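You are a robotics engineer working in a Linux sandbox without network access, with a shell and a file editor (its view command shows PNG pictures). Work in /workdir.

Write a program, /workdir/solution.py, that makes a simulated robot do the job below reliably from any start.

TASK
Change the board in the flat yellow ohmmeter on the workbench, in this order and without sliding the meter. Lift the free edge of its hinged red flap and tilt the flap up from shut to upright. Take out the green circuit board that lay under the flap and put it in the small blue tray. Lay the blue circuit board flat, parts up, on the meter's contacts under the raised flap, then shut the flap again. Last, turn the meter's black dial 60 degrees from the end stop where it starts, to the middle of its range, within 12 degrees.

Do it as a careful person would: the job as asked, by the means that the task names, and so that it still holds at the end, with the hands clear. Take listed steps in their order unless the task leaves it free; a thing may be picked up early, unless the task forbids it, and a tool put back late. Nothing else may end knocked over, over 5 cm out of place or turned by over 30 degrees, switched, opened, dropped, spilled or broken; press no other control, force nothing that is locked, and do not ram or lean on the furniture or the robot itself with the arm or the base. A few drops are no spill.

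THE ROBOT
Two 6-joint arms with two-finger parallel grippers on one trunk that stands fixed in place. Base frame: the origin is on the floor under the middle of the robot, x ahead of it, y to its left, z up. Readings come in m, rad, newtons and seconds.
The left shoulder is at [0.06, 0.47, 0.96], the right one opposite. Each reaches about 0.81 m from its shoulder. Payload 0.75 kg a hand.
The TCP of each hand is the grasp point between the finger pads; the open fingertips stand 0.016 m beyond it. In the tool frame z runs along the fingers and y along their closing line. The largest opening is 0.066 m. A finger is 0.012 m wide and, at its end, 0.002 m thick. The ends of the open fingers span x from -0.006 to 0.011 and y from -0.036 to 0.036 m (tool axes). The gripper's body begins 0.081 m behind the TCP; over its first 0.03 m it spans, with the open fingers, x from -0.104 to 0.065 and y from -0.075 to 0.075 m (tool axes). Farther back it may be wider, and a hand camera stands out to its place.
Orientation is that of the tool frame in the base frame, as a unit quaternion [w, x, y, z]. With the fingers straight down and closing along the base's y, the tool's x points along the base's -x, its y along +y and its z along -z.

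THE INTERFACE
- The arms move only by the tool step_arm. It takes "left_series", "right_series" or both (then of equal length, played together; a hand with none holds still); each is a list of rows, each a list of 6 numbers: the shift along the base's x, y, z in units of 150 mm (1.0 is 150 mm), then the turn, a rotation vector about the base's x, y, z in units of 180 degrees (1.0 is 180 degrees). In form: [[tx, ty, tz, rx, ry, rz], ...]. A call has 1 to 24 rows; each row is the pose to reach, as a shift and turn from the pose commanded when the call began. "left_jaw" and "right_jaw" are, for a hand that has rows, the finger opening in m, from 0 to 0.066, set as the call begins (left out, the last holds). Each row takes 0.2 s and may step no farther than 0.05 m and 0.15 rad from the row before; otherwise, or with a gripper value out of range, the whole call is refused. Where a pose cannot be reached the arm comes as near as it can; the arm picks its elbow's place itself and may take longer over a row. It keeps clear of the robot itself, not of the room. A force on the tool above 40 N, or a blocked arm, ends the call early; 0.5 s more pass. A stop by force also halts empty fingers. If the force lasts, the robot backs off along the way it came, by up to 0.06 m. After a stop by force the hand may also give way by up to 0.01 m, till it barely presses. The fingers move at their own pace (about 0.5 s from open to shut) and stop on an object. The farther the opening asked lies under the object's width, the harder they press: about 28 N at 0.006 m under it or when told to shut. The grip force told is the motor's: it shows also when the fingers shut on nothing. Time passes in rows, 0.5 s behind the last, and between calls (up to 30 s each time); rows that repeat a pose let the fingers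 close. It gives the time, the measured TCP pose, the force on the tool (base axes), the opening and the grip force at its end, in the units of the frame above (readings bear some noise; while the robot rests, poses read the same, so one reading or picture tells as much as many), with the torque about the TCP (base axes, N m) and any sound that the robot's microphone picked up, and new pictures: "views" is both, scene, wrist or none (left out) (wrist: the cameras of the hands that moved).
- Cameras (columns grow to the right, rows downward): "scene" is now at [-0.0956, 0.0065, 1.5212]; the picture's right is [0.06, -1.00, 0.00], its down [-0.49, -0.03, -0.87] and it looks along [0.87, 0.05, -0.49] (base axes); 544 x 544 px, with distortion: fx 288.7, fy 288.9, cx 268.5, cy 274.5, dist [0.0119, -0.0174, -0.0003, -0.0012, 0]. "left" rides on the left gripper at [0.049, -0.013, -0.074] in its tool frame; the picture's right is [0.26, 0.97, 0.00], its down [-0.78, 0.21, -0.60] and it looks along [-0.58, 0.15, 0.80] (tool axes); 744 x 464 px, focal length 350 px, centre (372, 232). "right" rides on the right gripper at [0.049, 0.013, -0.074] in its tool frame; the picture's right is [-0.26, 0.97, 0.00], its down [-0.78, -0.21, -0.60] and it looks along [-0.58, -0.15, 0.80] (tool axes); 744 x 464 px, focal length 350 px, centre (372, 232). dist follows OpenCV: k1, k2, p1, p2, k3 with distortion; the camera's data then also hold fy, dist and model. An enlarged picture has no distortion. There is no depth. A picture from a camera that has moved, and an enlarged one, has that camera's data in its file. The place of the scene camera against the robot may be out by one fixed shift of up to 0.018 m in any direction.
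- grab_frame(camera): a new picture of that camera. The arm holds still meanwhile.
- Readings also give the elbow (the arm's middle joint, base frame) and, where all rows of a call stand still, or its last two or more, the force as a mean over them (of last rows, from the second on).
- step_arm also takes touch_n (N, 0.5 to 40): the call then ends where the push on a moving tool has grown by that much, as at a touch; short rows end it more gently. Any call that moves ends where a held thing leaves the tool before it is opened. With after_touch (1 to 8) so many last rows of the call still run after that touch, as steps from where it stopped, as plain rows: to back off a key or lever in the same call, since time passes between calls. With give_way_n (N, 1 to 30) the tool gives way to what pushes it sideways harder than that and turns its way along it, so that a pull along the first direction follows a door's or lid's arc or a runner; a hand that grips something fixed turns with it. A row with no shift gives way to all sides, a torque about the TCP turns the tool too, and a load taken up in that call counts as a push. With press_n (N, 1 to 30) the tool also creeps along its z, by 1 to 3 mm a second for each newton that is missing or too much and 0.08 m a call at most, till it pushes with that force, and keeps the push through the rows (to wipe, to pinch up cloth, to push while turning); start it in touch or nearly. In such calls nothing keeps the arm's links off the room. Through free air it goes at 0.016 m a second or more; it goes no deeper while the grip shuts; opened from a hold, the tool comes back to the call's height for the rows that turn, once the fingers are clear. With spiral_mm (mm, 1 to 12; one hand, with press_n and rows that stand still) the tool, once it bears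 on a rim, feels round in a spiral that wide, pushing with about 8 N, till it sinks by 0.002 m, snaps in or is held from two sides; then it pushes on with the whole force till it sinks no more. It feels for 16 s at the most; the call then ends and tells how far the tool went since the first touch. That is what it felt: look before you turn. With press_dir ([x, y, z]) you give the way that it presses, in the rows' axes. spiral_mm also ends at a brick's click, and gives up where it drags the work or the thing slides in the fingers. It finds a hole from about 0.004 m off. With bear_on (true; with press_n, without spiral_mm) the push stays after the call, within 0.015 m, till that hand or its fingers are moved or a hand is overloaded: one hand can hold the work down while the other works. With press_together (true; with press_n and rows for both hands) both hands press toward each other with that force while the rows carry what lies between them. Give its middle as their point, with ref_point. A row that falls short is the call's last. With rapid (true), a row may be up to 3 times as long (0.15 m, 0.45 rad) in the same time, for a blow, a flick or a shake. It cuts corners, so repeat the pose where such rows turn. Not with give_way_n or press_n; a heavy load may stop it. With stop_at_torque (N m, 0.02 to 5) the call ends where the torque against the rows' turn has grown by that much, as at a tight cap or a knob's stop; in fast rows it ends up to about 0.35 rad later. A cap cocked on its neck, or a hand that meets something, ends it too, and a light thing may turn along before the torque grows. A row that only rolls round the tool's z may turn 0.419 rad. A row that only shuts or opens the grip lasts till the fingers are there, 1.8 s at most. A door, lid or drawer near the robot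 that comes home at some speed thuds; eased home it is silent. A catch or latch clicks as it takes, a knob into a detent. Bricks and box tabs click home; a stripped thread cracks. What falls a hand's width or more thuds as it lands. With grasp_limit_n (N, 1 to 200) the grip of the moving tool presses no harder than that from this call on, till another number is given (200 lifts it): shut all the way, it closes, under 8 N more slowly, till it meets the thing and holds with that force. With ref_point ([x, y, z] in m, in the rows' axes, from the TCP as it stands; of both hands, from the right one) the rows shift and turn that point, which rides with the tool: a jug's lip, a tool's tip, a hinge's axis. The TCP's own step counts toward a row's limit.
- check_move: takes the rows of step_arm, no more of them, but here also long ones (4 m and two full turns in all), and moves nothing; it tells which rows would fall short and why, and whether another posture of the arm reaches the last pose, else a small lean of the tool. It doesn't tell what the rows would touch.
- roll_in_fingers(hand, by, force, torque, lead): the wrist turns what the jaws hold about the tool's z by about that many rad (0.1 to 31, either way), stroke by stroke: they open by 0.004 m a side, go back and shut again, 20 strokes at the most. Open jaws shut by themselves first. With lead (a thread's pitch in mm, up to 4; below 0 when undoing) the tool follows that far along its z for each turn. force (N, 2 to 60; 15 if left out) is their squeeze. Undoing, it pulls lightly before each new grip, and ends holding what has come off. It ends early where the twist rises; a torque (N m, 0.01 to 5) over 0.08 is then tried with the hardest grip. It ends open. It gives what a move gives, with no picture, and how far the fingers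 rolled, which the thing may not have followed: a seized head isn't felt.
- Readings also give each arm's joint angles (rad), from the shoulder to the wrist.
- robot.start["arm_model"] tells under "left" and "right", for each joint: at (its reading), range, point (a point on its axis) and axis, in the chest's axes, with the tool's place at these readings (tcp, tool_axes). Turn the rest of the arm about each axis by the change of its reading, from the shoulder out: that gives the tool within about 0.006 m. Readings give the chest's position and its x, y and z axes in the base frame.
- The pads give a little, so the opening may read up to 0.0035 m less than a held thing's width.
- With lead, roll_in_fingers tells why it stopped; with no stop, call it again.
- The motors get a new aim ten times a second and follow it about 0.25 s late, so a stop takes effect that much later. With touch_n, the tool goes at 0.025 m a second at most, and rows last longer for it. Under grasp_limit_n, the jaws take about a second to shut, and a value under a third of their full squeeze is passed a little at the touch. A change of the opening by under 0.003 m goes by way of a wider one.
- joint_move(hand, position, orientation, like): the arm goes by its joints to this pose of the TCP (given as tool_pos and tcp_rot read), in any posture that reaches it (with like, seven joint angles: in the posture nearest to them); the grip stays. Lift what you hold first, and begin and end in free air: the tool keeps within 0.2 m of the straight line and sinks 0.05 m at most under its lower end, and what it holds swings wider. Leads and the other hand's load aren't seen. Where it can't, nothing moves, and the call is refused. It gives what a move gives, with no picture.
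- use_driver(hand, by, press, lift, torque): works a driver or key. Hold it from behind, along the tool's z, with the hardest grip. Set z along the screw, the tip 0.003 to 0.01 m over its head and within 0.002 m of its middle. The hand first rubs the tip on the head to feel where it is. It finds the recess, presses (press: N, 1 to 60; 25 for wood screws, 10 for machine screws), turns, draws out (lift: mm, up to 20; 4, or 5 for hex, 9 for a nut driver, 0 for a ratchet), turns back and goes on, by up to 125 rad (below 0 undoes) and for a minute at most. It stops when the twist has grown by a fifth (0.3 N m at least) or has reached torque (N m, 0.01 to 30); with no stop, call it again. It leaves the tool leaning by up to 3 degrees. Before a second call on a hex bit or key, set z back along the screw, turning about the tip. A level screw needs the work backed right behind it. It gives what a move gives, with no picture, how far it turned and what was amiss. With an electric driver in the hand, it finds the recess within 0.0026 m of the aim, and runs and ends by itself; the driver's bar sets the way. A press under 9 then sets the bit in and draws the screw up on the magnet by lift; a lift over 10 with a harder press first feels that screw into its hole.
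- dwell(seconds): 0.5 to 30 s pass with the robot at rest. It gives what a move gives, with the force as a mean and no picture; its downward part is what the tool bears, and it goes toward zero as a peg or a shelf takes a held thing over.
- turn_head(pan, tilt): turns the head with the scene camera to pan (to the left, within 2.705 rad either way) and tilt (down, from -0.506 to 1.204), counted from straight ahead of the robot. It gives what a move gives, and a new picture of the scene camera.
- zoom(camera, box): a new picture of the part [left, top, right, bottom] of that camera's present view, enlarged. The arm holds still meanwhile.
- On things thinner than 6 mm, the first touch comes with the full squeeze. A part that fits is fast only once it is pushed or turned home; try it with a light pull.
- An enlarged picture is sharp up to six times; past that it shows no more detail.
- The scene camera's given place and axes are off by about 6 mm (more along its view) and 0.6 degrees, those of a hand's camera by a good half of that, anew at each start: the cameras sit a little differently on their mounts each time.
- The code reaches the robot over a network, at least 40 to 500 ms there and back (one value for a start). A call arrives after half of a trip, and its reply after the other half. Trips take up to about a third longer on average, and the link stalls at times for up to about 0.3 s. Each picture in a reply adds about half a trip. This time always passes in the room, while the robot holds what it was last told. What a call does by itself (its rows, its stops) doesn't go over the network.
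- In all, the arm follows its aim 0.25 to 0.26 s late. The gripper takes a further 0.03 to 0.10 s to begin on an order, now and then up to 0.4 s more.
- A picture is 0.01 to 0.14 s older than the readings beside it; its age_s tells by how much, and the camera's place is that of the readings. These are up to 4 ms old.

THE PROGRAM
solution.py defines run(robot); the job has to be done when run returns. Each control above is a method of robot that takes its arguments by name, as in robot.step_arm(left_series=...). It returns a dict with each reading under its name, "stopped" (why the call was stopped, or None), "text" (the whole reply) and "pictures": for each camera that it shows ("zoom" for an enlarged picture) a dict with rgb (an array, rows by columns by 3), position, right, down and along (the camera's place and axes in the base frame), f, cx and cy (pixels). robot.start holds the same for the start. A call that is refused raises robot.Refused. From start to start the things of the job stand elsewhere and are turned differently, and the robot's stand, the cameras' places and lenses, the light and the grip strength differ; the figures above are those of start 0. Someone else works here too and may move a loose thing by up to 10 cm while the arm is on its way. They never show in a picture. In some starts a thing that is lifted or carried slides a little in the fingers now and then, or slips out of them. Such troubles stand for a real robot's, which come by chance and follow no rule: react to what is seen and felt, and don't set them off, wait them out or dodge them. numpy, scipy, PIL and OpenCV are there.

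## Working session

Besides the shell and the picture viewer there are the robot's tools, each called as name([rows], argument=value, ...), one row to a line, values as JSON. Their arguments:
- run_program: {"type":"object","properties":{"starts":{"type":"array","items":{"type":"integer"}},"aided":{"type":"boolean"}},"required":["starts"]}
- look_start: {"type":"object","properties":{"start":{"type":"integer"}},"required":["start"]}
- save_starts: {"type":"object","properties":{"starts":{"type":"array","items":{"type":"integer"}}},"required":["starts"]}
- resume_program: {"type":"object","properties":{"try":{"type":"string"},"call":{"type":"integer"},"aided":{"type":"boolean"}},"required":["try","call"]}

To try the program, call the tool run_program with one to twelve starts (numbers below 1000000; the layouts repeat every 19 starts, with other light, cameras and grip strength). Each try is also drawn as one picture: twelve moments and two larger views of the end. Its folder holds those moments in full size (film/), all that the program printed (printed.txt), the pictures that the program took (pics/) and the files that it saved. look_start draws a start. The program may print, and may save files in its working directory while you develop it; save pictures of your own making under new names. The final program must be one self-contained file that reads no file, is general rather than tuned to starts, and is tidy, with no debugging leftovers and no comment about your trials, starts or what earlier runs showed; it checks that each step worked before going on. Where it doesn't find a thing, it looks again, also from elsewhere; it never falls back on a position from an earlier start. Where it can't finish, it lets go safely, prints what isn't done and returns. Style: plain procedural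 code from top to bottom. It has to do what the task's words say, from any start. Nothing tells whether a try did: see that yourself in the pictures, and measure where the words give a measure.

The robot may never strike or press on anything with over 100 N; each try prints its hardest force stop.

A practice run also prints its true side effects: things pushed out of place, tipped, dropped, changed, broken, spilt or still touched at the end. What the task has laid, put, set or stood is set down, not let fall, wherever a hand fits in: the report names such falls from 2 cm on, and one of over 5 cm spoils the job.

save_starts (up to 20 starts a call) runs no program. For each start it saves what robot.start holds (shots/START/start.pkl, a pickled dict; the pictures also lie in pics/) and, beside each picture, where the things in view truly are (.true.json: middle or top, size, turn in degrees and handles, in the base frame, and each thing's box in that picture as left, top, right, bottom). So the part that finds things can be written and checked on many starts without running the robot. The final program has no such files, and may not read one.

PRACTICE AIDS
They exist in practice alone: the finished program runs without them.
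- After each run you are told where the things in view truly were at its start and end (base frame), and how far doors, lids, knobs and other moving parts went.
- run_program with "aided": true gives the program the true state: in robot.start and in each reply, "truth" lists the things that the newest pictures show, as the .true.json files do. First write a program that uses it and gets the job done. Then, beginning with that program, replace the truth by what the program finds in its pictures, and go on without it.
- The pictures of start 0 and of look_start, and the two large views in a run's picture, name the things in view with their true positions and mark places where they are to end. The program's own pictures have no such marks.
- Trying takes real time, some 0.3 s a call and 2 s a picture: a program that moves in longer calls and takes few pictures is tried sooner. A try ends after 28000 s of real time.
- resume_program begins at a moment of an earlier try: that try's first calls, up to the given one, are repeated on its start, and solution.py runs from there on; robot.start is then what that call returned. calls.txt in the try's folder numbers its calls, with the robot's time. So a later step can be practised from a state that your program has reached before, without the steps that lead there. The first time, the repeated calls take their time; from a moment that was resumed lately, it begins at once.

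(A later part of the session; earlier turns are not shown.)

View /tmp/a.png

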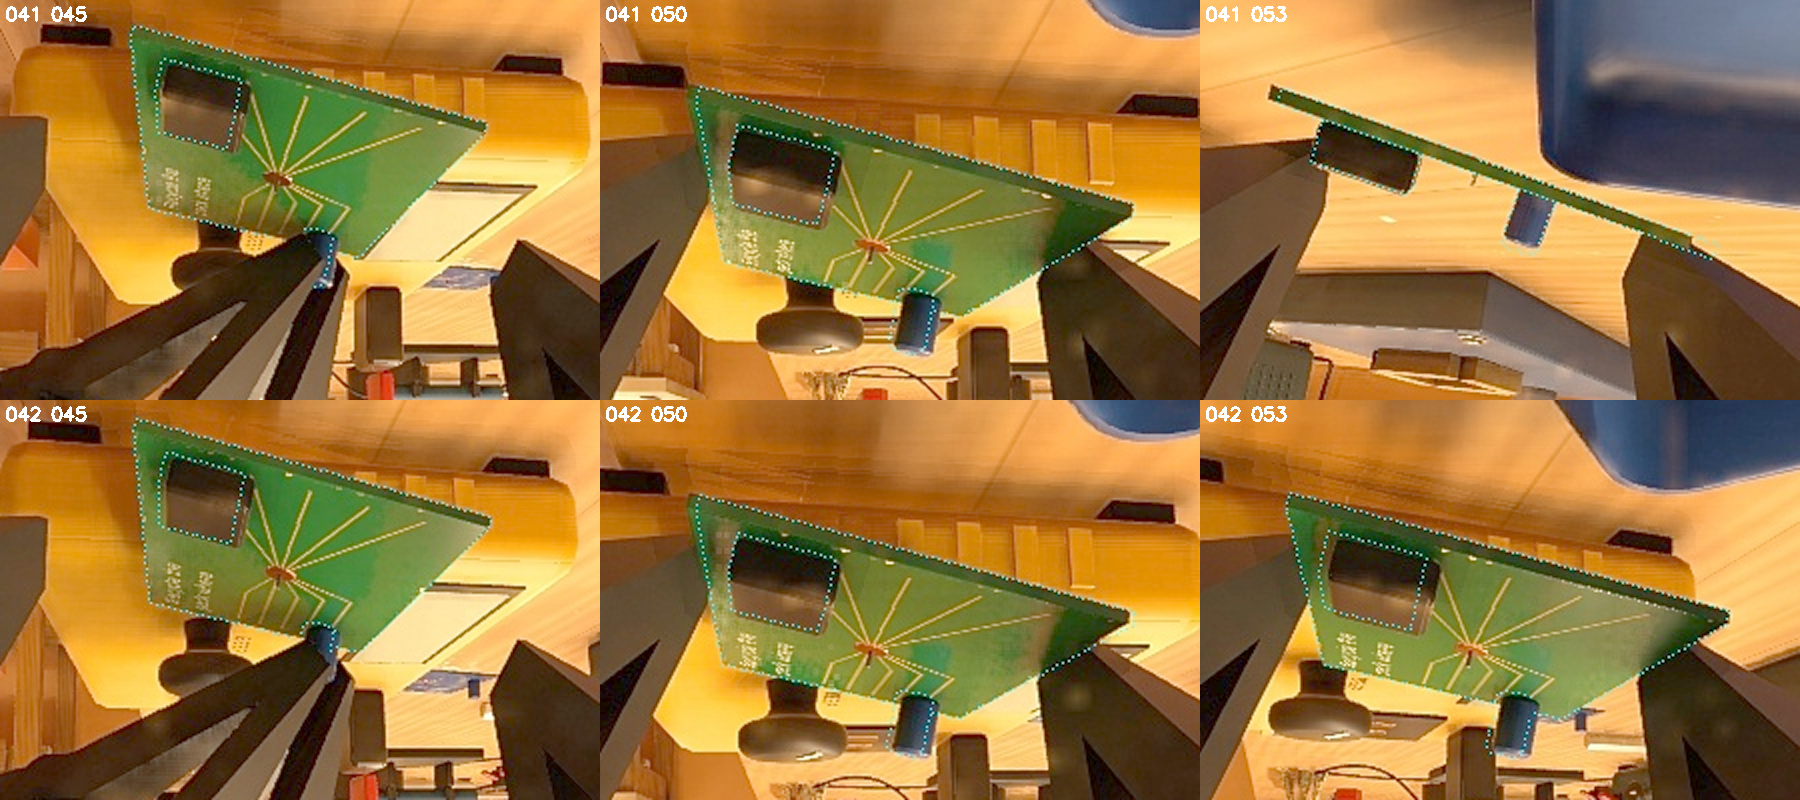

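run_program(starts=[317,318,319,320,321,322,323,324,325,326,327,328])

```text
start 317: the program ran to its end; ended at 260 s after 133 calls; force stops 0; side effects: none; picture: runs/043_start317/film.png
truly, at the start (base frame, m): ohmmeter clamp middle [0.631, -0.16, 0.871], turned to -0.0 degrees (shut 0.0, open 100.0); circuit board middle [0.639, -0.16, 0.84], turned 90.0 degrees; parts tray middle [0.615, 0.114, 0.812], turned 173.0 degrees; circuit board middle [0.635, -0.271, 0.806], turned 1.0 degrees; ohmmeter range dial middle [0.617, -0.065, 0.846], turned to -0.0 degrees (shut 0.0, open 120.0); battery middle [0.621, -0.33, 0.807], turned -180.0 degrees
truly, at the end (base frame, m): ohmmeter clamp middle [0.63, -0.158, 0.871], turned to -0.0 degrees (shut 0.0, open 100.0); circuit board middle [0.618, 0.113, 0.81], turned 175.0 degrees; parts tray middle [0.615, 0.113, 0.812], turned 173.0 degrees; circuit board middle [0.637, -0.158, 0.84], turned 91.0 degrees; ohmmeter range dial middle [0.616, -0.063, 0.846], turned to 61.0 degrees (shut 0.0, open 120.0)
truly, parts that move: ohmmeter clamp turns from 0 (shut) to 100 (open) degrees: -0 at the start, -0 to 93.7 on the way, -0 at the end; ohmmeter range dial turns from 0 (shut) to 120 (open) degrees: -0 at the start, -0 to 61 on the way, 61 at the end; pillar drill chuck guard turns from 0 (shut) to 120 (open) degrees: 0 at the start, 0 to 0 on the way, 0 at the end; pillar drill chuck turns from 0 (shut) to 360 (open) degrees: 0 at the start, 0 to 0 on the way, 0 at the end; pillar drill quill slides from 0 (shut) to 60 (open) mm: -0 at the start, -0 to -0 on the way, -0 at the end; pillar drill feed lever turns from 0 (shut) to 90 (open) degrees: -0 at the start, -0 to -0 on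 the way, -0 at the end; soldering station temperature dial turns from 0 (shut) to 180 (open) degrees: 0 at the start, 0 to 0 on the way, 0 at the end; workshop bench third drawer slides from 0 (shut) to 330 (open) mm: 0 at the start, 0 to 0 on the way, 0 at the end
The board is changed and the dial is set.

start 318: the program ran to its end; ended at 273 s after 109 calls; force stops 0; side effects: none; picture: runs/043_start318/film.png
truly, at the start (base frame, m): ohmmeter clamp middle [0.6, -0.129, 0.871], turned to -0.0 degrees (shut 0.0, open 100.0); circuit board middle [0.608, -0.129, 0.84], turned 90.0 degrees; parts tray middle [0.596, 0.098, 0.812], turned 93.0 degrees; circuit board middle [0.652, -0.236, 0.806], turned 0.0 degrees; ohmmeter range dial middle [0.586, -0.034, 0.846], turned to -0.0 degrees (shut 0.0, open 120.0); battery middle [0.59, -0.299, 0.807], turned -180.0 degrees; ohmmeter middle [0.608, -0.079, 0.833], turned -90.0 degrees
truly, at the end (base frame, m): ohmmeter clamp middle [0.6, -0.128, 0.871], turned to -0.0 degrees (shut 0.0, open 100.0); circuit board middle [0.605, 0.097, 0.81], turned -176.0 degrees; parts tray middle [0.596, 0.098, 0.812], turned 93.0 degrees; circuit board middle [0.61, -0.129, 0.84], turned 90.0 degrees; ohmmeter contacts top [0.608, -0.128, 0.834], turned -90.0 degrees; ohmmeter range dial middle [0.586, -0.033, 0.846], turned to 58.8 degrees (shut 0.0, open 120.0)
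truly, parts that move: ohmmeter clamp turns from 0 (shut) to 100 (open) degrees: -0 at the start, -0 to 93.6 on the way, -0 at the end; ohmmeter range dial turns from 0 (shut) to 120 (open) degrees: -0 at the start, -0 to 58.8 on the way, 58.8 at the end; pillar drill chuck guard turns from 0 (shut) to 120 (open) degrees: 0 at the start, 0 to 0 on the way, 0 at the end; pillar drill chuck turns from 0 (shut) to 360 (open) degrees: 0 at the start, 0 to 0 on the way, 0 at the end; pillar drill quill slides from 0 (shut) to 60 (open) mm: -0 at the start, -0 to -0 on the way, -0 at the end; disc sander switch turns from 0 (shut) to 50 (open) degrees: -0 at the start, -0 to -0 on the way, -0 at the end; pillar drill feed lever turns from 0 (shut) to 90 (open) degrees: -0 at the start, -0 to -0 on the way, -0 at the end; workshop bench second drawer slides from 0 (shut) to 330 (open) mm: 0 at the start, 0 to 0 on the way, 0 at the end
The board is changed and the dial is set.

start 319: the program ran to its end; ended at 355 s after 133 calls; force stops 0; side effects: none; picture: runs/043_start319/film.png
truly, at the start (base frame, m): ohmmeter clamp middle [0.6, -0.185, 0.871], turned to -0.0 degrees (shut 0.0, open 100.0); circuit board middle [0.608, -0.185, 0.84], turned 90.0 degrees; parts tray middle [0.677, 0.149, 0.812], turned -174.0 degrees; circuit board middle [0.725, -0.268, 0.806], turned -86.0 degrees; ohmmeter contacts top [0.608, -0.185, 0.834], turned -90.0 degrees; ohmmeter range dial middle [0.586, -0.09, 0.846], turned to -0.0 degrees (shut 0.0, open 120.0); battery middle [0.59, -0.354, 0.807], turned 180.0 degrees; ohmmeter middle [0.608, -0.135, 0.833], turned -90.0 degrees
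truly, at the end (base frame, m): ohmmeter clamp middle [0.6, -0.184, 0.871], turned to -0.0 degrees (shut 0.0, open 100.0); circuit board middle [0.681, 0.147, 0.81], turned -173.0 degrees; parts tray middle [0.677, 0.149, 0.812], turned -174.0 degrees; circuit board middle [0.605, -0.185, 0.84], turned -90.0 degrees; ohmmeter range dial middle [0.587, -0.089, 0.846], turned to 60.1 degrees (shut 0.0, open 120.0)
truly, parts that move: ohmmeter clamp turns from 0 (shut) to 100 (open) degrees: -0 at the start, -0 to 92.8 on the way, -0 at the end; ohmmeter range dial turns from 0 (shut) to 120 (open) degrees: -0 at the start, -0 to 60.1 on the way, 60.1 at the end; pillar drill chuck guard turns from 0 (shut) to 120 (open) degrees: 0 at the start, 0 to 0 on the way, 0 at the end; pillar drill chuck turns from 0 (shut) to 360 (open) degrees: 0 at the start, 0 to 0 on the way, 0 at the end; pillar drill quill slides from 0 (shut) to 60 (open) mm: -0 at the start, -0 to -0 on the way, -0 at the end; disc sander switch turns from 0 (shut) to 50 (open) degrees: -0 at the start, -0 to -0 on the way, -0 at the end; pillar drill feed lever turns from 0 (shut) to 90 (open) degrees: -0 at the start, -0 to -0 on the way, -0 at the end; soldering station temperature dial turns from 0 (shut) to 180 (open) degrees: 0 at the start, 0 to 0 on the way, 0 at the end
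The board is changed and the dial is set.

start 320: the program ran to its end; ended at 272 s after 114 calls; force stops 0; side effects: none; picture: runs/043_start320/film.png
truly, at the start (base frame, m): ohmmeter clamp middle [0.6, -0.143, 0.871], turned to -0.0 degrees (shut 0.0, open 100.0); circuit board middle [0.608, -0.143, 0.84], turned 90.0 degrees; parts tray middle [0.615, 0.086, 0.812], turned 20.0 degrees; circuit board middle [0.68, -0.289, 0.806], turned 170.0 degrees; ohmmeter range dial middle [0.586, -0.048, 0.846], turned to -0.0 degrees (shut 0.0, open 120.0); ohmmeter middle [0.608, -0.093, 0.833], turned -90.0 degrees
truly, at the end (base frame, m): ohmmeter clamp middle [0.6, -0.143, 0.871], turned to -0.0 degrees (shut 0.0, open 100.0); circuit board middle [0.612, 0.083, 0.81], turned 109.0 degrees; parts tray middle [0.615, 0.086, 0.812], turned 20.0 degrees; circuit board middle [0.607, -0.146, 0.84], turned -90.0 degrees; ohmmeter contacts top [0.608, -0.143, 0.834], turned -90.0 degrees; ohmmeter range dial middle [0.586, -0.048, 0.846], turned to 59.3 degrees (shut 0.0, open 120.0)
truly, parts that move: ohmmeter clamp turns from 0 (shut) to 100 (open) degrees: -0 at the start, -0 to 94.4 on the way, -0 at the end; ohmmeter range dial turns from 0 (shut) to 120 (open) degrees: -0 at the start, -0 to 59.3 on the way, 59.3 at the end; pillar drill chuck guard turns from 0 (shut) to 120 (open) degrees: 0 at the start, 0 to 0 on the way, 0 at the end; pillar drill chuck turns from 0 (shut) to 360 (open) degrees: 0 at the start, 0 to 0 on the way, 0 at the end; pillar drill quill slides from 0 (shut) to 60 (open) mm: -0 at the start, -0 to -0 on the way, -0 at the end; disc sander switch turns from 0 (shut) to 50 (open) degrees: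 -0 at the start, -0 to -0 on the way, -0 at the end; workshop bench second drawer slides from 0 (shut) to 330 (open) mm: 0 at the start, 0 to 0 on the way, 0 at the end; pillar drill feed lever turns from 0 (shut) to 90 (open) degrees: -0 at the start, -0 to -0 on the way, -0 at the end
The board is changed and the dial is set.

start 321: the program ran to its end; ended at 225 s after 119 calls; force stops 0; side effects: none; picture: runs/043_start321/film.png
truly, at the start (base frame, m): ohmmeter clamp middle [0.6, -0.112, 0.871], turned to -0.0 degrees (shut 0.0, open 100.0); circuit board middle [0.608, -0.112, 0.84], turned 90.0 degrees; parts tray middle [0.659, 0.113, 0.812], turned -90.0 degrees; circuit board middle [0.691, -0.209, 0.806], turned 13.0 degrees; ohmmeter range dial middle [0.586, -0.017, 0.846], turned to -0.0 degrees (shut 0.0, open 120.0); ohmmeter middle [0.608, -0.062, 0.833], turned -90.0 degrees
truly, at the end (base frame, m): ohmmeter clamp middle [0.6, -0.112, 0.871], turned to -0.0 degrees (shut 0.0, open 100.0); circuit board middle [0.668, 0.113, 0.81], turned -179.0 degrees; parts tray middle [0.659, 0.113, 0.812], turned -90.0 degrees; circuit board middle [0.608, -0.112, 0.84], turned 91.0 degrees; ohmmeter contacts top [0.609, -0.112, 0.834], turned -90.0 degrees; ohmmeter range dial middle [0.586, -0.017, 0.846], turned to 60.4 degrees (shut 0.0, open 120.0)
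truly, parts that move: ohmmeter clamp turns from 0 (shut) to 100 (open) degrees: -0 at the start, -0 to 93 on the way, -0 at the end; ohmmeter range dial turns from 0 (shut) to 120 (open) degrees: -0 at the start, -0 to 60.4 on the way, 60.4 at the end; pillar drill chuck guard turns from 0 (shut) to 120 (open) degrees: 0 at the start, 0 to 0 on the way, 0 at the end; pillar drill chuck turns from 0 (shut) to 360 (open) degrees: 0 at the start, 0 to 0 on the way, 0 at the end; pillar drill quill slides from 0 (shut) to 60 (open) mm: -0 at the start, -0 to -0 on the way, -0 at the end; disc sander switch turns from 0 (shut) to 50 (open) degrees: -0 at the start, -0 to -0 on the way, -0 at the end; workshop bench second drawer slides from 0 (shut) to 330 (open) mm: 0 at the start, 0 to 0 on the way, 0 at the end; pillar drill feed lever turns from 0 (shut) to 90 (open) degrees: -0 at the start, -0 to -0 on the way, -0 at the end
The board is changed and the dial is set.

start 322: the program ran to its end; ended at 301 s after 148 calls; force stops 0; side effects: none; picture: runs/043_start322/film.png
truly, at the start (base frame, m): ohmmeter clamp middle [0.66, -0.16, 0.871], turned to -0.0 degrees (shut 0.0, open 100.0); circuit board middle [0.668, -0.16, 0.84], turned 90.0 degrees; parts tray middle [0.685, 0.185, 0.812], turned 25.0 degrees; circuit board middle [0.642, -0.261, 0.806], turned 103.0 degrees; ohmmeter range dial middle [0.646, -0.065, 0.846], turned to -0.0 degrees (shut 0.0, open 120.0)
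truly, at the end (base frame, m): ohmmeter clamp middle [0.661, -0.161, 0.871], turned to -0.0 degrees (shut 0.0, open 100.0); circuit board middle [0.687, 0.174, 0.81], turned 116.0 degrees; parts tray middle [0.685, 0.182, 0.812], turned 25.0 degrees; circuit board middle [0.666, -0.162, 0.84], turned 90.0 degrees; ohmmeter range dial middle [0.647, -0.066, 0.846], turned to 60.4 degrees (shut 0.0, open 120.0); hand brush middle [0.615, -0.68, 0.839], turned 93.0 degrees
truly, parts that move: ohmmeter clamp turns from 0 (shut) to 100 (open) degrees: -0 at the start, -0 to 92.8 on the way, -0 at the end; ohmmeter range dial turns from 0 (shut) to 120 (open) degrees: -0 at the start, -0 to 60.4 on the way, 60.4 at the end; pillar drill chuck guard turns from 0 (shut) to 120 (open) degrees: 0 at the start, 0 to 0 on the way, 0 at the end; pillar drill chuck turns from 0 (shut) to 360 (open) degrees: 0 at the start, 0 to 0 on the way, 0 at the end; pillar drill quill slides from 0 (shut) to 60 (open) mm: -0 at the start, -0 to -0 on the way, -0 at the end; pillar drill feed lever turns from 0 (shut) to 90 (open) degrees: -0 at the start, -0 to -0 on the way, -0 at the end; soldering station temperature dial turns from 0 (shut) to 180 (open) degrees: 0 at the start, 0 to 0 on the way, 0 at the end; workshop bench third drawer slides from 0 (shut) to 330 (open) mm: 0 at the start, 0 to 0 on the way, 0 at the end
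The board is changed and the dial is set.

start 323: the program ran to its end; ended at 301 s after 130 calls; force stops 0; side effects: none; picture: runs/043_start323/film.png
truly, at the start (base frame, m): ohmmeter clamp middle [0.6, -0.088, 0.871], turned to -0.0 degrees (shut 0.0, open 100.0); circuit board middle [0.608, -0.088, 0.84], turned 90.0 degrees; parts tray middle [0.661, 0.14, 0.812], turned -165.0 degrees; circuit board middle [0.69, -0.218, 0.806], turned 134.0 degrees; ohmmeter range dial middle [0.586, 0.007, 0.846], turned to -0.0 degrees (shut 0.0, open 120.0); battery middle [0.59, -0.258, 0.807], turned 180.0 degrees; ohmmeter middle [0.608, -0.038, 0.833], turned -90.0 degrees
truly, at the end (base frame, m): ohmmeter clamp middle [0.6, -0.088, 0.871], turned to -0.0 degrees (shut 0.0, open 100.0); circuit board middle [0.663, 0.128, 0.81], turned 106.0 degrees; parts tray middle [0.659, 0.138, 0.812], turned -164.0 degrees; circuit board middle [0.608, -0.087, 0.84], turned 91.0 degrees; ohmmeter contacts top [0.608, -0.088, 0.834], turned -90.0 degrees; ohmmeter range dial middle [0.585, 0.007, 0.846], turned to 60.9 degrees (shut 0.0, open 120.0); hand brush middle [0.615, -0.58, 0.839], turned 93.0 degrees
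truly, parts that move: ohmmeter clamp turns from 0 (shut) to 100 (open) degrees: -0 at the start, -0 to 94 on the way, -0 at the end; ohmmeter range dial turns from 0 (shut) to 120 (open) degrees: -0 at the start, -0 to 60.9 on the way, 60.9 at the end; pillar drill chuck guard turns from 0 (shut) to 120 (open) degrees: 0 at the start, 0 to 0 on the way, 0 at the end; pillar drill chuck turns from 0 (shut) to 360 (open) degrees: 0 at the start, 0 to 0 on the way, 0 at the end; pillar drill quill slides from 0 (shut) to 60 (open) mm: -0 at the start, -0 to -0 on the way, -0 at the end; pillar drill feed lever turns from 0 (shut) to 90 (open) degrees: -0 at the start, -0 to -0 on the way, -0 at the end; workshop bench third drawer slides from 0 (shut) to 330 (open) mm: 0 at the start, 0 to 0 on the way, 0 at the end; soldering station temperature dial turns from 0 (shut) to 180 (open) degrees: 0 at the start, 0 to 0 on the way, 0 at the end
The board is changed and the dial is set.

start 324: the program ran to its end; ended at 145 s after 71 calls; force stops 0; side effects: board2 is still touched; picture: runs/043_start324/film.png
truly, at the start (base frame, m): ohmmeter clamp middle [0.402, 0.518, 0.871], turned to -0.0 degrees (shut 0.0, open 100.0); circuit board middle [0.407, 0.523, 0.84], turned 135.0 degrees; parts tray middle [0.183, 0.733, 0.812], turned 48.0 degrees; circuit board middle [0.579, 0.518, 0.806], turned -72.0 degrees; ohmmeter contacts top [0.407, 0.523, 0.834], turned -45.0 degrees; ohmmeter range dial middle [0.325, 0.575, 0.846], turned to -0.0 degrees (shut 0.0, open 120.0); ohmmeter middle [0.372, 0.559, 0.833], turned -45.0 degrees; pillar drill switch middle [0.491, 0.746, 1.07], turned to -0.0 degrees (shut 0.0, open 50.0); battery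 middle [0.515, 0.39, 0.807], turned -135.0 degrees; pillar drill chuck guard middle [0.495, 0.744, 0.966], turned to 0.0 degrees (shut 0.0, open 120.0); pillar drill feed lever middle [0.57, 0.749, 1.15], turned to -0.0 degrees (shut 0.0, open 90.0); pillar drill quill middle [0.523, 0.778, 1.038], slid to -0.0 (shut 0.0, open 0.06)
truly, at the end (base frame, m): ohmmeter clamp middle [0.444, 0.56, 0.926], turned to 93.2 degrees (shut 0.0, open 100.0); circuit board middle [0.183, 0.734, 0.81], turned -132.0 degrees; parts tray middle [0.183, 0.733, 0.812], turned 48.0 degrees; circuit board middle [0.556, 0.572, 0.826], turned -73.0 degrees; ohmmeter contacts top [0.407, 0.523, 0.834], turned -45.0 degrees; ohmmeter range dial middle [0.325, 0.575, 0.846], turned to 0.0 degrees (shut 0.0, open 120.0); ohmmeter middle [0.372, 0.559, 0.833], turned -45.0 degrees; battery middle [0.515, 0.39, 0.807], turned -135.0 degrees; pillar drill chuck guard middle [0.495, 0.744, 0.966], turned to 0.0 degrees (shut 0.0, open 120.0); soldering station temperature dial middle [0.777, 0.554, 0.834], turned to 0.0 degrees (shut 0.0, open 180.0); soldering station switch middle [0.824, 0.513, 0.835], turned to -0.0 degrees (shut 0.0, open 50.0); workshop bench third drawer middle [0.732, 0.392, 0.698], slid to 0.0 (shut 0.0, open 0.33); soldering station middle [0.849, 0.594, 0.847], turned -45.0 degrees; pillar drill feed lever middle [0.57, 0.749, 1.15], turned to -0.0 degrees (shut 0.0, open 90.0); pillar drill cord middle [0.714, 0.887, 0.901]; iron rest middle [0.841, 0.389, 0.828], turned -45.0 degrees
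truly, parts that move: ohmmeter clamp turns from 0 (shut) to 100 (open) degrees: -0 at the start, -0 to 93.2 on the way, 93.2 at the end; ohmmeter range dial turns from 0 (shut) to 120 (open) degrees: -0 at the start, -0 to -0 on the way, 0 at the end; pillar drill switch turns from 0 (shut) to 50 (open) degrees: -0 at the start, -0 to -0 on the way, -0 at the end; pillar drill chuck guard turns from 0 (shut) to 120 (open) degrees: 0 at the start, 0 to 0 on the way, 0 at the end; pillar drill feed lever turns from 0 (shut) to 90 (open) degrees: -0 at the start, -0 to -0 on the way, -0 at the end; pillar drill quill slides from 0 (shut) to 60 (open) mm: -0 at the start, -0 to -0 on the way, -0 at the end; pillar drill chuck turns from 0 (shut) to 360 (open) degrees: 0 at the start, 0 to 0 on the way, 0 at the end; workshop bench third drawer slides from 0 (shut) to 330 (open) mm: 0 at the start, 0 to 0 on the way, 0 at the end
Trouble: the left hand finds no clear way for the board.
The left hand could not be drawn back: the left hand finds no clear way for the board.
Trouble: the left hand finds no clear way for the board.
The left hand could not be drawn back: the left hand finds no clear way for the board.
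Trouble: the left hand finds no clear way for the board.
The left hand could not be drawn back: the left hand finds no clear way for the board.
Not done: lay the blue board on the contacts, shut the flap, turn the dial, confirm the result.

start 325: the program ran to its end; ended at 271 s after 125 calls; force stops 0; side effects: none; picture: runs/043_start325/film.png
truly, at the start (base frame, m): ohmmeter clamp middle [0.6, -0.063, 0.871], turned to -0.0 degrees (shut 0.0, open 100.0); circuit board middle [0.608, -0.063, 0.84], turned 90.0 degrees; parts tray middle [0.664, 0.188, 0.812], turned -152.0 degrees; circuit board middle [0.696, -0.166, 0.806], turned -24.0 degrees; ohmmeter contacts top [0.608, -0.063, 0.834], turned -90.0 degrees; ohmmeter range dial middle [0.586, 0.032, 0.846], turned to -0.0 degrees (shut 0.0, open 120.0); battery middle [0.59, -0.233, 0.807], turned 180.0 degrees; ohmmeter middle [0.608, -0.013, 0.833], turned -90.0 degrees
truly, at the end (base frame, m): ohmmeter clamp middle [0.6, -0.063, 0.871], turned to -0.0 degrees (shut 0.0, open 100.0); circuit board middle [0.656, 0.187, 0.81], turned 133.0 degrees; parts tray middle [0.664, 0.188, 0.812], turned -152.0 degrees; circuit board middle [0.606, -0.065, 0.84], turned -89.0 degrees; ohmmeter contacts top [0.608, -0.063, 0.834], turned -90.0 degrees; ohmmeter range dial middle [0.586, 0.032, 0.846], turned to 59.7 degrees (shut 0.0, open 120.0)
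truly, parts that move: ohmmeter clamp turns from 0 (shut) to 100 (open) degrees: -0 at the start, -0 to 92.1 on the way, -0 at the end; ohmmeter range dial turns from 0 (shut) to 120 (open) degrees: -0 at the start, -0 to 59.7 on the way, 59.7 at the end; pillar drill chuck guard turns from 0 (shut) to 120 (open) degrees: 0 at the start, 0 to 0 on the way, 0 at the end; pillar drill chuck turns from 0 (shut) to 360 (open) degrees: 0 at the start, 0 to 0 on the way, 0 at the end; pillar drill quill slides from 0 (shut) to 60 (open) mm: -0 at the start, -0 to -0 on the way, -0 at the end; pillar drill feed lever turns from 0 (shut) to 90 (open) degrees: -0 at the start, -0 to -0 on the way, -0 at the end; disc sander switch turns from 0 (shut) to 50 (open) degrees: -0 at the start, -0 to -0 on the way, -0 at the end; workshop bench third drawer slides from 0 (shut) to 330 (open) mm: 0 at the start, 0 to 0 on the way, 0 at the end
The board is changed and the dial is set.

start 326: the program ran to its end; ended at 289 s after 134 calls; force stops 0; side effects: none; picture: runs/043_start326/film.png
truly, at the start (base frame, m): ohmmeter clamp middle [0.6, -0.135, 0.871], turned to -0.0 degrees (shut 0.0, open 100.0); circuit board middle [0.608, -0.135, 0.84], turned 90.0 degrees; parts tray middle [0.624, 0.131, 0.812], turned 136.0 degrees; circuit board middle [0.725, -0.237, 0.806], turned 168.0 degrees; ohmmeter range dial middle [0.586, -0.04, 0.846], turned to -0.0 degrees (shut 0.0, open 120.0); ohmmeter middle [0.608, -0.085, 0.833], turned -90.0 degrees; battery middle [0.59, -0.305, 0.807], turned 180.0 degrees
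truly, at the end (base frame, m): ohmmeter clamp middle [0.6, -0.135, 0.871], turned to -0.0 degrees (shut 0.0, open 100.0); circuit board middle [0.622, 0.128, 0.81], turned 130.0 degrees; parts tray middle [0.624, 0.131, 0.812], turned 136.0 degrees; circuit board middle [0.607, -0.136, 0.84], turned -90.0 degrees; ohmmeter contacts top [0.608, -0.135, 0.834], turned -90.0 degrees; ohmmeter range dial middle [0.587, -0.04, 0.846], turned to 59.5 degrees (shut 0.0, open 120.0)
truly, parts that move: ohmmeter clamp turns from 0 (shut) to 100 (open) degrees: -0 at the start, -0 to 92.5 on the way, -0 at the end; ohmmeter range dial turns from 0 (shut) to 120 (open) degrees: -0 at the start, -0 to 59.5 on the way, 59.5 at the end; pillar drill chuck guard turns from 0 (shut) to 120 (open) degrees: 0 at the start, 0 to 0 on the way, 0 at the end; pillar drill chuck turns from 0 (shut) to 360 (open) degrees: 0 at the start, 0 to 0 on the way, 0 at the end; pillar drill quill slides from 0 (shut) to 60 (open) mm: -0 at the start, -0 to -0 on the way, -0 at the end; disc sander switch turns from 0 (shut) to 50 (open) degrees: -0 at the start, -0 to -0 on the way, -0 at the end; workshop bench second drawer slides from 0 (shut) to 330 (open) mm: 0 at the start, 0 to 0 on the way, 0 at the end; pillar drill feed lever turns from 0 (shut) to 90 (open) degrees: -0 at the start, -0 to -0 on the way, -0 at the end
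The board is changed and the dial is set.

start 327: the program ran to its end; ended at 220 s after 97 calls; force stops 0; side effects: none; picture: runs/043_start327/film.png
truly, at the start (base frame, m): ohmmeter clamp middle [0.6, -0.04, 0.871], turned to -0.0 degrees (shut 0.0, open 100.0); circuit board middle [0.608, -0.04, 0.84], turned 90.0 degrees; parts tray middle [0.686, 0.218, 0.812], turned 162.0 degrees; circuit board middle [0.7, -0.15, 0.806], turned 83.0 degrees; ohmmeter range dial middle [0.586, 0.055, 0.846], turned to -0.0 degrees (shut 0.0, open 120.0); battery middle [0.59, -0.21, 0.807], turned 180.0 degrees
truly, at the end (base frame, m): ohmmeter clamp middle [0.6, -0.04, 0.871], turned to -0.0 degrees (shut 0.0, open 100.0); circuit board middle [0.679, 0.223, 0.81], turned 73.0 degrees; parts tray middle [0.686, 0.218, 0.812], turned 162.0 degrees; circuit board middle [0.607, -0.041, 0.84], turned 90.0 degrees; ohmmeter contacts top [0.608, -0.04, 0.834], turned -90.0 degrees; ohmmeter range dial middle [0.586, 0.055, 0.846], turned to 60.3 degrees (shut 0.0, open 120.0); hand brush middle [0.615, -0.53, 0.839], turned 93.0 degrees
truly, parts that move: ohmmeter clamp turns from 0 (shut) to 100 (open) degrees: -0 at the start, -0 to 93.1 on the way, -0 at the end; ohmmeter range dial turns from 0 (shut) to 120 (open) degrees: -0 at the start, -0 to 60.3 on the way, 60.3 at the end; pillar drill chuck guard turns from 0 (shut) to 120 (open) degrees: 0 at the start, 0 to 0 on the way, 0 at the end; pillar drill switch turns from 0 (shut) to 50 (open) degrees: -0 at the start, -0 to -0 on the way, -0 at the end; pillar drill chuck turns from 0 (shut) to 360 (open) degrees: 0 at the start, 0 to 0 on the way, 0 at the end; pillar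 drill quill slides from 0 (shut) to 60 (open) mm: -0 at the start, -0 to -0 on the way, -0 at the end; pillar drill feed lever turns from 0 (shut) to 90 (open) degrees: -0 at the start, -0 to -0 on the way, -0 at the end; soldering station temperature dial turns from 0 (shut) to 180 (open) degrees: 0 at the start, 0 to 0 on the way, 0 at the end
The board is changed and the dial is set.

start 328: the program ran to its end; ended at 238 s after 108 calls; force stops 0; side effects: none; picture: runs/043_start328/film.png
truly, at the start (base frame, m): ohmmeter clamp middle [0.6, -0.074, 0.871], turned to -0.0 degrees (shut 0.0, open 100.0); circuit board middle [0.608, -0.074, 0.84], turned 90.0 degrees; parts tray middle [0.646, 0.19, 0.812], turned -76.0 degrees; circuit board middle [0.698, -0.229, 0.806], turned 12.0 degrees; ohmmeter range dial middle [0.586, 0.021, 0.846], turned to -0.0 degrees (shut 0.0, open 120.0); battery middle [0.59, -0.244, 0.807], turned -180.0 degrees
truly, at the end (base frame, m): ohmmeter clamp middle [0.6, -0.073, 0.871], turned to -0.0 degrees (shut 0.0, open 100.0); circuit board middle [0.656, 0.19, 0.81], turned -165.0 degrees; parts tray middle [0.646, 0.19, 0.812], turned -76.0 degrees; circuit board middle [0.608, -0.073, 0.84], turned 90.0 degrees; ohmmeter contacts top [0.609, -0.073, 0.834], turned -90.0 degrees; ohmmeter range dial middle [0.587, 0.022, 0.846], turned to 59.0 degrees (shut 0.0, open 120.0); hand brush middle [0.615, -0.68, 0.839], turned 93.0 degrees
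truly, parts that move: ohmmeter clamp turns from 0 (shut) to 100 (open) degrees: -0 at the start, -0 to 92.5 on the way, -0 at the end; ohmmeter range dial turns from 0 (shut) to 120 (open) degrees: -0 at the start, -0 to 59 on the way, 59 at the end; pillar drill chuck guard turns from 0 (shut) to 120 (open) degrees: 0 at the start, 0 to 0 on the way, 0 at the end; pillar drill chuck turns from 0 (shut) to 360 (open) degrees: 0 at the start, 0 to 0 on the way, 0 at the end; pillar drill quill slides from 0 (shut) to 60 (open) mm: -0 at the start, -0 to -0 on the way, -0 at the end; pillar drill feed lever turns from 0 (shut) to 90 (open) degrees: -0 at the start, -0 to -0 on the way, -0 at the end; workshop bench third drawer slides from 0 (shut) to 330 (open) mm: 0 at the start, 0 to 0 on the way, 0 at the end; soldering station temperature dial turns from 0 (shut) to 180 (open) degrees: 0 at the start, 0 to 0 on the way, 0 at the end
The board is changed and the dial is set.
```

View /workdir/runs/043_start324/film.png

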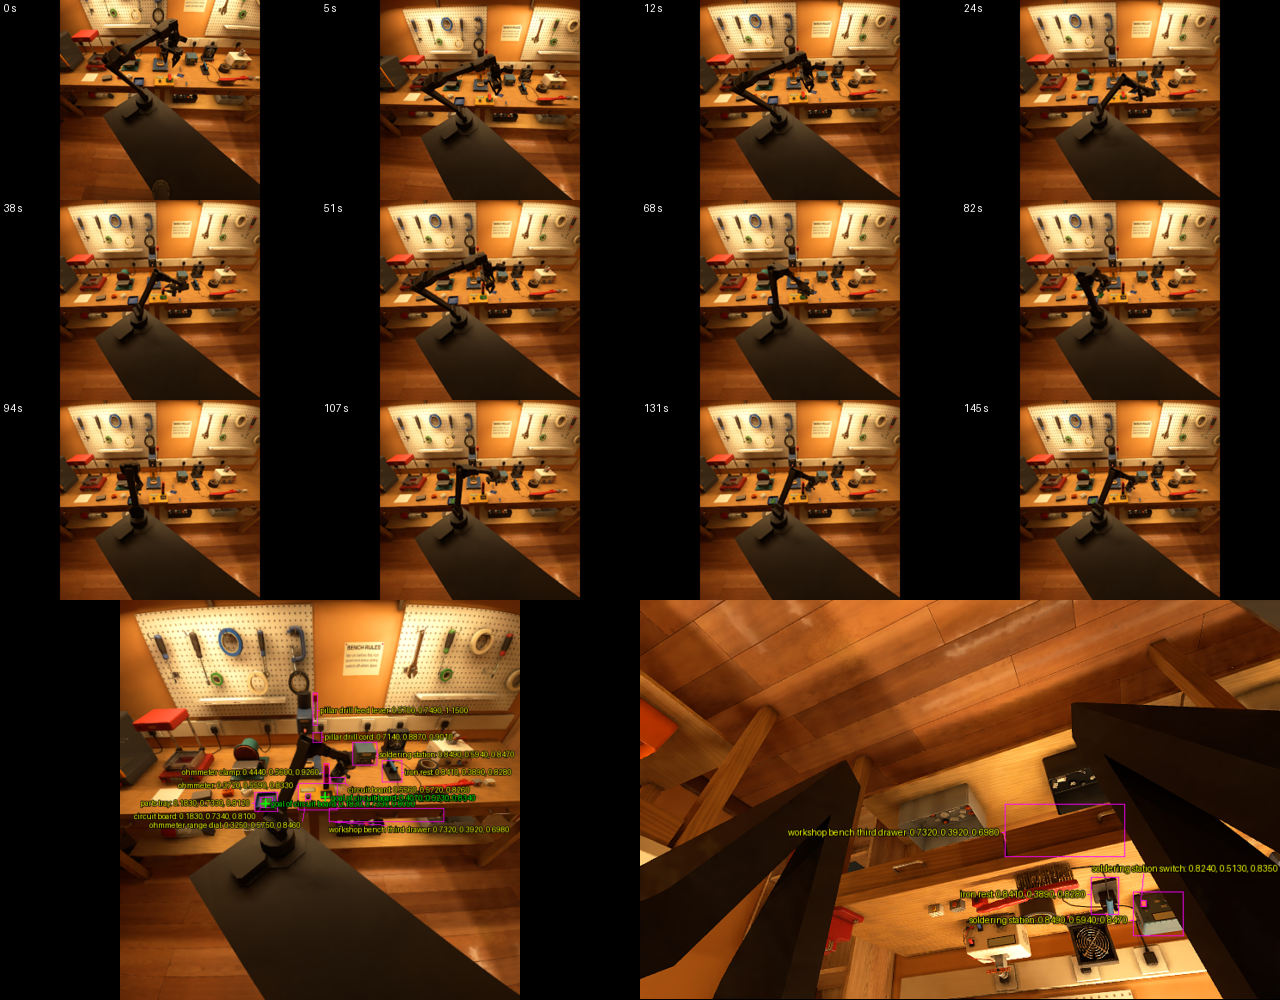

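```bash
cd /workdir; mkdir -p cases/324; cp -r runs/043_start324/pics cases/324/; tail -28 runs/043_start324/calls.txt | tr '\n' ';'; ls runs/043_start324/pics | tail -32 | tr '\n' ' '; cat dev/t277.py; cat dev/t263.py; cat dev/moved.py; cat dev/layouts.py
```

```text
44 88.2 s step_arm;45 88.9 s zoom;46 91.8 s step_arm;47 93.7 s step_arm;48 96.4 s step_arm;49 99.3 s step_arm;50 100.5 s step_arm;51 106.8 s step_arm;52 108.7 s step_arm;53 109.7 s step_arm;54 110.5 s zoom;55 111.1 s zoom;56 111.7 s zoom;57 117.6 s step_arm;58 118.7 s step_arm;59 120.9 s step_arm;60 122.1 s step_arm;61 124.2 s step_arm;62 125.7 s step_arm;63 127.6 s step_arm;64 129.5 s step_arm;65 131.5 s step_arm;66 132.6 s step_arm;67 135.2 s step_arm;68 137.6 s step_arm;69 140.1 s step_arm;70 142.4 s step_arm;71 144.8 s step_arm;054_left.json 054_left.png 055_left.json 055_left.png 057_zoom.json 057_zoom.png 064_left.json 064_left.png 068_left.json 068_left.png 069_zoom.json 069_zoom.png 070_zoom.json 070_zoom.png 071_zoom.json 071_zoom.png 074_left.json 074_left.png 076_left.json 076_left.png 084_left.json 084_left.png 085_left.json 085_left.png 086_left.json 086_left.png 087_left.json 087_left.png 089_left.json 089_left.png 090_left.json 090_left.png src=open('/workdir/dev/t263.py').read()
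exec(src[:src.index("if __name__")])
import copy
run='037_start277'
def put(hand,n,opening):
    p=pic(run,n); T=camera_pose(p)@inv(MOUNT[hand])
    q=joints_for(hand,T); r=dict(world['reply']); r[hand+'_joint angles']=np.insert(q*JOINT_SIGN[hand],2,0); r[hand+'_opening']=opening
    note(r); return p
r=Obj(); r.start=pickle.load(open('/workdir/shots/277/start.pkl','rb')); begin(r)
MOUNT={h:world['pose'][h+' camera'].copy() for h in HANDS}
world['pose']['head']=camera_pose(pic(run,92))
world['reply']=dict(world['reply']); world['reply']['left_joint angles']=np.insert(joints_for('left',rest_pose('left'))*JOINT_SIGN['left'],2,0)
world['flap']=rad(92); world['flap shut']=False
attach('meter','bench',pose(rot_z(0),(0.608,-0.055,0.8)),LYING)
attach('tray','bench',pose(rot_z(rad(59)),(0.604,0.2,0.8)),LYING)
attach('blue','bench',pose(rot_z(rad(108)),(0.675,-0.249,0.8)),LYING)
def hv(n,o):
    p=put('right',n,o)
    if o>0.06: sight('right',prepare(p,'right'),GOOD_FIT)
    return prepare(p,'right')
for n,o in ((21,.066),(26,.066),(42,.066),(82,.066)):
    v=hv(n,o)
    if n<80: sight('meter',v)
for yaw in (108,-72,18,-162):
    attach('blue','bench',pose(rot_z(rad(yaw)),(0.675,-0.249,0.8)),LYING)
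    if sight('blue',v,0.6): print('yaw',yaw); break
v=hv(84,.022); sight('blue',v)
board=locate('blue')
put('right',89,.0065)
T=locate('right'); g=inv(board)@shifted(T,-0.011*UP); print('corner',apply(g,FINGER_CORNER)*1000)
az=bearing(g[:3,2]); tilt=np.arccos(-g[2,2]); grip=grip_at(HANDLES[0][0],az,tilt); print(np.degrees([az,tilt]))
attach('blue','bench',T@inv(grip),LYING); take('right','blue',grip)
for n in (89,90):
    hand_view=lambda hand: prepare(pic(run,n),hand)
    scene_view=lambda place=None: prepare(pic(run,92),'scene')
    print(holds('right','blue'))
    g=grip_of('blue'); print('corner',apply(g,FINGER_CORNER)*1000,'closing',g[:3,1]*100,'sag',pose_step(g@world['pose']['blue'])*1000)
    print(plan_laying('blue','right',g,resting_places('blue'))[0],plan_laying('blue','right',g,parking_places('blue'))[0])
sheet(range(len(IMS))[-4:],2,0.8)
g0=grip_of('blue')
for dz in (-8,-5,-4,-3,-2,0,3):
    g=shifted(g0,dz*MM*UP)
    print(dz,'corner z %.1f'%(apply(g,FINGER_CORNER)[2]*1000),'%.2f %.2f'%(plan_laying('blue','right',g,resting_places('blue'))[0],plan_laying('blue','right',g,parking_places('blue'))[0]))
for az in (0,np.pi):
  for h in HANDS:
    print('edge',h,['%.1f'%plan_laying('blue',h,grip_at((-0.016*np.cos(az),0,-0.0035),az,t),resting_places('blue'))[0] for t in TILTS])
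exec(open('/workdir/dev/lib.py').read())
import json
from PIL import Image
def pic(run,n):
    f=glob.glob('/workdir/runs/%s/pics/%03d_*.png'%(run,n))[0]
    d=json.load(open(f[:-4]+'.json')); d={k:(np.array(v) if isinstance(v,list) else v) for k,v in d.items()}
    d['rgb']=np.array(Image.open(f).convert('RGB')); return d
def setup(run,z0,zs):
    r=Obj(); r.start=pickle.load(open('/workdir/shots/16/start.pkl','rb')); begin(r)
    p=pic(run,z0); world['pose']['head']=camera_pose(p)
    for h in HANDS:
        world['reply'][h+'_joint angles']=np.insert(joints_for(h,rest_pose(h))*JOINT_SIGN[h],2,0)
    return p
if __name__=='__main__':
    run='035_start263'
    p=setup(run,47,[]); world['flap']=rad(91); world['flap shut']=False
    v=prepare(p,'scene')
    attach('meter','bench',pose(rot_z(0),(0.608,-0.093,0.8)),np.array(LYING)+ANYWHERE/4)
    print(sight('meter',v),sight('meter',v))
    import copy
    keep=copy.deepcopy({k:world[k] for k in ('parent','pose','covariance','joint error')})
    for n in (47,43,48,94,64):
        world.update(copy.deepcopy(keep))
        v=prepare(pic(run,n),'scene'); t=time.time()
        ok=spot('green',v); print(n,ok,round(time.time()-t,1), pose_step(inv(locate('meter'))@locate('green'))*[57.3,57.3,57.3,1e3,1e3,1e3] if ok else '')
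    sheet(range(len(IMS))[-6:],3,0.9)
    print('fits near the truth')
    for top in (None,34,34.6,35,36):
        SHAPES['meter']=[p for p in SHAPES['meter'] if p['name']!='screen']+([part('screen',box(28.5,55,9.5,80.5,32,top))] if top else [])
        world.update(copy.deepcopy(keep))
        v=prepare(pic(run,47),'scene')
        print(top,'places',[apply(inv(locate('meter')),p)*1000 for p in blob_places('green',v)])
        for z in (32,34):
            world.update(copy.deepcopy(keep))
            attach('green','bench',locate('meter')@pose(rot_z(rad(-95)),np.array([22,30,z])*MM),np.array(PROPPED))
            s,l=match('green',v); correct(*l)
            print(z,pose_step(inv(locate('meter'))@locate('green'))*[57.3,57.3,57.3,1e3,1e3,1e3], chip_contrast(v,inv(locate('scene camera'))@locate('green')))
        world.update(copy.deepcopy(keep))
        print('spot',spot('green',v))
    ims=[overlay('green',v,inv(locate('scene camera'))@locate('green'),3)[570:1110,60:780],overlay('meter',v,inv(locate('scene camera'))@locate('meter'),3)[570:1110,60:780]]
    cv2.imwrite('/tmp/a.png',np.hstack(ims))
# dev only: falsifies the believed place of the tray and of the meter, as if someone had moved them
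import zlib
FAKE={}
def fake(name):
    rng=FAKE['rng']; a=rng.uniform(0.5*np.pi,1.5*np.pi) if name=='tray' else rng.choice([-1,1])*rng.uniform(1.3,1.8); d=rng.uniform(0.03,0.08)
    T=shifted(locate(name),d*locate('meter')[:3,:3]@[np.cos(a),np.sin(a),0])@pose(rot_z(rng.uniform(-.3,.3)*(1 if name=='tray' else .4)))
    world['pose'][name]=inv(locate(world['parent'][name]))@T; log('FAKE',name,np.degrees(a),d); print('FAKE',DEV['n'],name,round(np.degrees(a)),round(d*1000))
def hook(fn,key,test,name):
    def f(*a):
        if key in FAKE['todo'] and test(*a): FAKE['todo'].discard(key); fake(name)
        return fn(*a)
    return f
advance=hook(advance,'tray',lambda n:n=='green' and world['parent'][n]=='left','tray')
advance=hook(advance,'green',lambda n:n=='green','meter')
advance=hook(advance,'blue',lambda n:n=='blue' and world['parent'][n] in HANDS,'meter')
swing_flap=hook(swing_flap,'up',lambda g:g>0,'meter')
swing_flap=hook(swing_flap,'down',lambda g:g==0,'meter')
stroke_dial=hook(stroke_dial,'dial',lambda t:True,'meter')
body=run
def run(robot):
    rng=FAKE['rng']=np.random.default_rng(zlib.crc32(robot.start['pictures']['scene']['rgb'].tobytes()))
    FAKE['todo']={'tray',str(rng.choice(['green','green','blue','up','up','down','dial']))}; print(FAKE['todo'])
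    devrun(robot,body)
import json,pickle,numpy as np,glob
def truth(i):
    T={}
    for f in sorted(glob.glob(f'shots/{i}/pics/*.true.json')):
        for t in json.load(open(f))['things']:
            n=t['name']
            if n=='circuit board': n='green' if t['centre'][2]>0.83 else 'blue'
            T[n]=t
    return T
if __name__=='__main__':
  for i in range(19):
    T=truth(i); s=pickle.load(open(f'shots/{i}/start.pkl','rb'))
    f=lambda n:'%s(%.3f %.3f %4d)'%(n[:5],*T[n]['centre'][:2],T[n]['yaw']) if n in T else n[:5]+' none'
    print(i,f('ohmmeter'),f('parts tray'),f('blue'),f('battery'),np.round(s['left_tool_pos'],2),np.round(s['right_tool_pos'],2),s.get('head pan, tilt'))
  print(s.keys())
```

```bash
cd /workdir; cat dev/lib.py; wc -l dev/p?.py; cat dev/p7.py; ls shots | tr '\n' ' '
```

```text
import glob,pickle,time,sys
for f in sorted(glob.glob('/workdir/src/*.py')): exec(compile(open(f).read(),f,'exec'),globals())
np.set_printoptions(precision=1,suppress=True,linewidth=170)
IMS=[]
def overlay(name,view,T,scale=1):
    im=cv2.resize(view['rgb'],None,fx=scale,fy=scale,interpolation=cv2.INTER_CUBIC)[...,::-1].copy()
    P=outline(view,pieces_of(name)[:4] if name in HANDS else pieces_of(name),[] if name in HANDS else bystanders(name,view),T,3)[0]
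    if len(P):
      for u in (project(view,apply(T,P))+.5)*scale-.5:
        if abs(u).max()<5000: cv2.circle(im,(int(round(u[0])),int(round(u[1]))),0 if scale<2 else 1,(255,255,0),-1)
    return im
def trace(kind,name,view,T,share,surprise,step):
    print('  %-6s %-13s share %.2f surprise %.1f'%(name,view['camera'],share,surprise),step*1000)
    im=overlay(name,view,T); cv2.putText(im,'%d %s %.2f'%(len(IMS),name,share),(3,14),0,0.5,(255,255,255),1); IMS.append(im)
def sheet(idx,cols=3,scale=0.7,out='/tmp/a.png'):
    ims=[]
    for i in idx:
        c=np.zeros((464,744,3),np.uint8); im=IMS[i]
        if im.shape[0]>464: im=cv2.resize(im,(464,464),interpolation=cv2.INTER_AREA)
        c[:im.shape[0],:im.shape[1]]=im; ims.append(cv2.resize(c,None,fx=scale,fy=scale,interpolation=cv2.INTER_AREA))
    while len(ims)%cols: ims.append(ims[0]*0)
    cv2.imwrite(out,np.vstack([np.hstack(ims[j:j+cols]) for j in range(0,len(ims),cols)]))
class Obj: pass
  16 dev/p1.py
  24 dev/p2.py
   9 dev/p3.py
  19 dev/p4.py
  40 dev/p5.py
  15 dev/p6.py
  15 dev/p7.py
 138 total
# green board shifted about on the meter's top
NOMAIN2=1; exec(open('/workdir/dev/p5.py').read())
for seed in map(int,sys.argv[1:]):
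    rng=np.random.default_rng(seed); i=seed%19; setup(i); T0=locate('green')
    while 1:
        a=rng.uniform(0,2*np.pi); d=rng.uniform(0.02,0.1); yaw=rng.uniform(-.5,.5)
        T=shifted(T0,d*np.array([np.cos(a),np.sin(a),0]))@pose(rot_z(yaw)); uv=(inv(locate('meter'))@T)[:2,3]
        P=apply(T,np.vstack([surface_points(p,0.004) for p in SHAPES['green']]))
        if beyond_edge('meter',T[:3,3])<-0.012 and gap(P,obstacles(skip=('green','pad','body','display')))>0.002: break
    attach('green','bench',T,LYING); o=['%d(%d)'%(seed,i),str(np.round(uv*1000)),'%.0f'%np.degrees(yaw)]
    for h in HANDS: put(h,rest_pose(h),0.066)
    world['flap']=UPRIGHT
    try: full('green',o)
    except RuntimeError as e: o.append('ERR %s'%e)
    print(*o,flush=True)
0 1 10 11 12 13 14 15 16 17 18 19 2 20 21 22 23 24 25 26 27 277 28 29 3 30 31 32 33 34 35 36 37 38 4 5 6 7 8 9 
```

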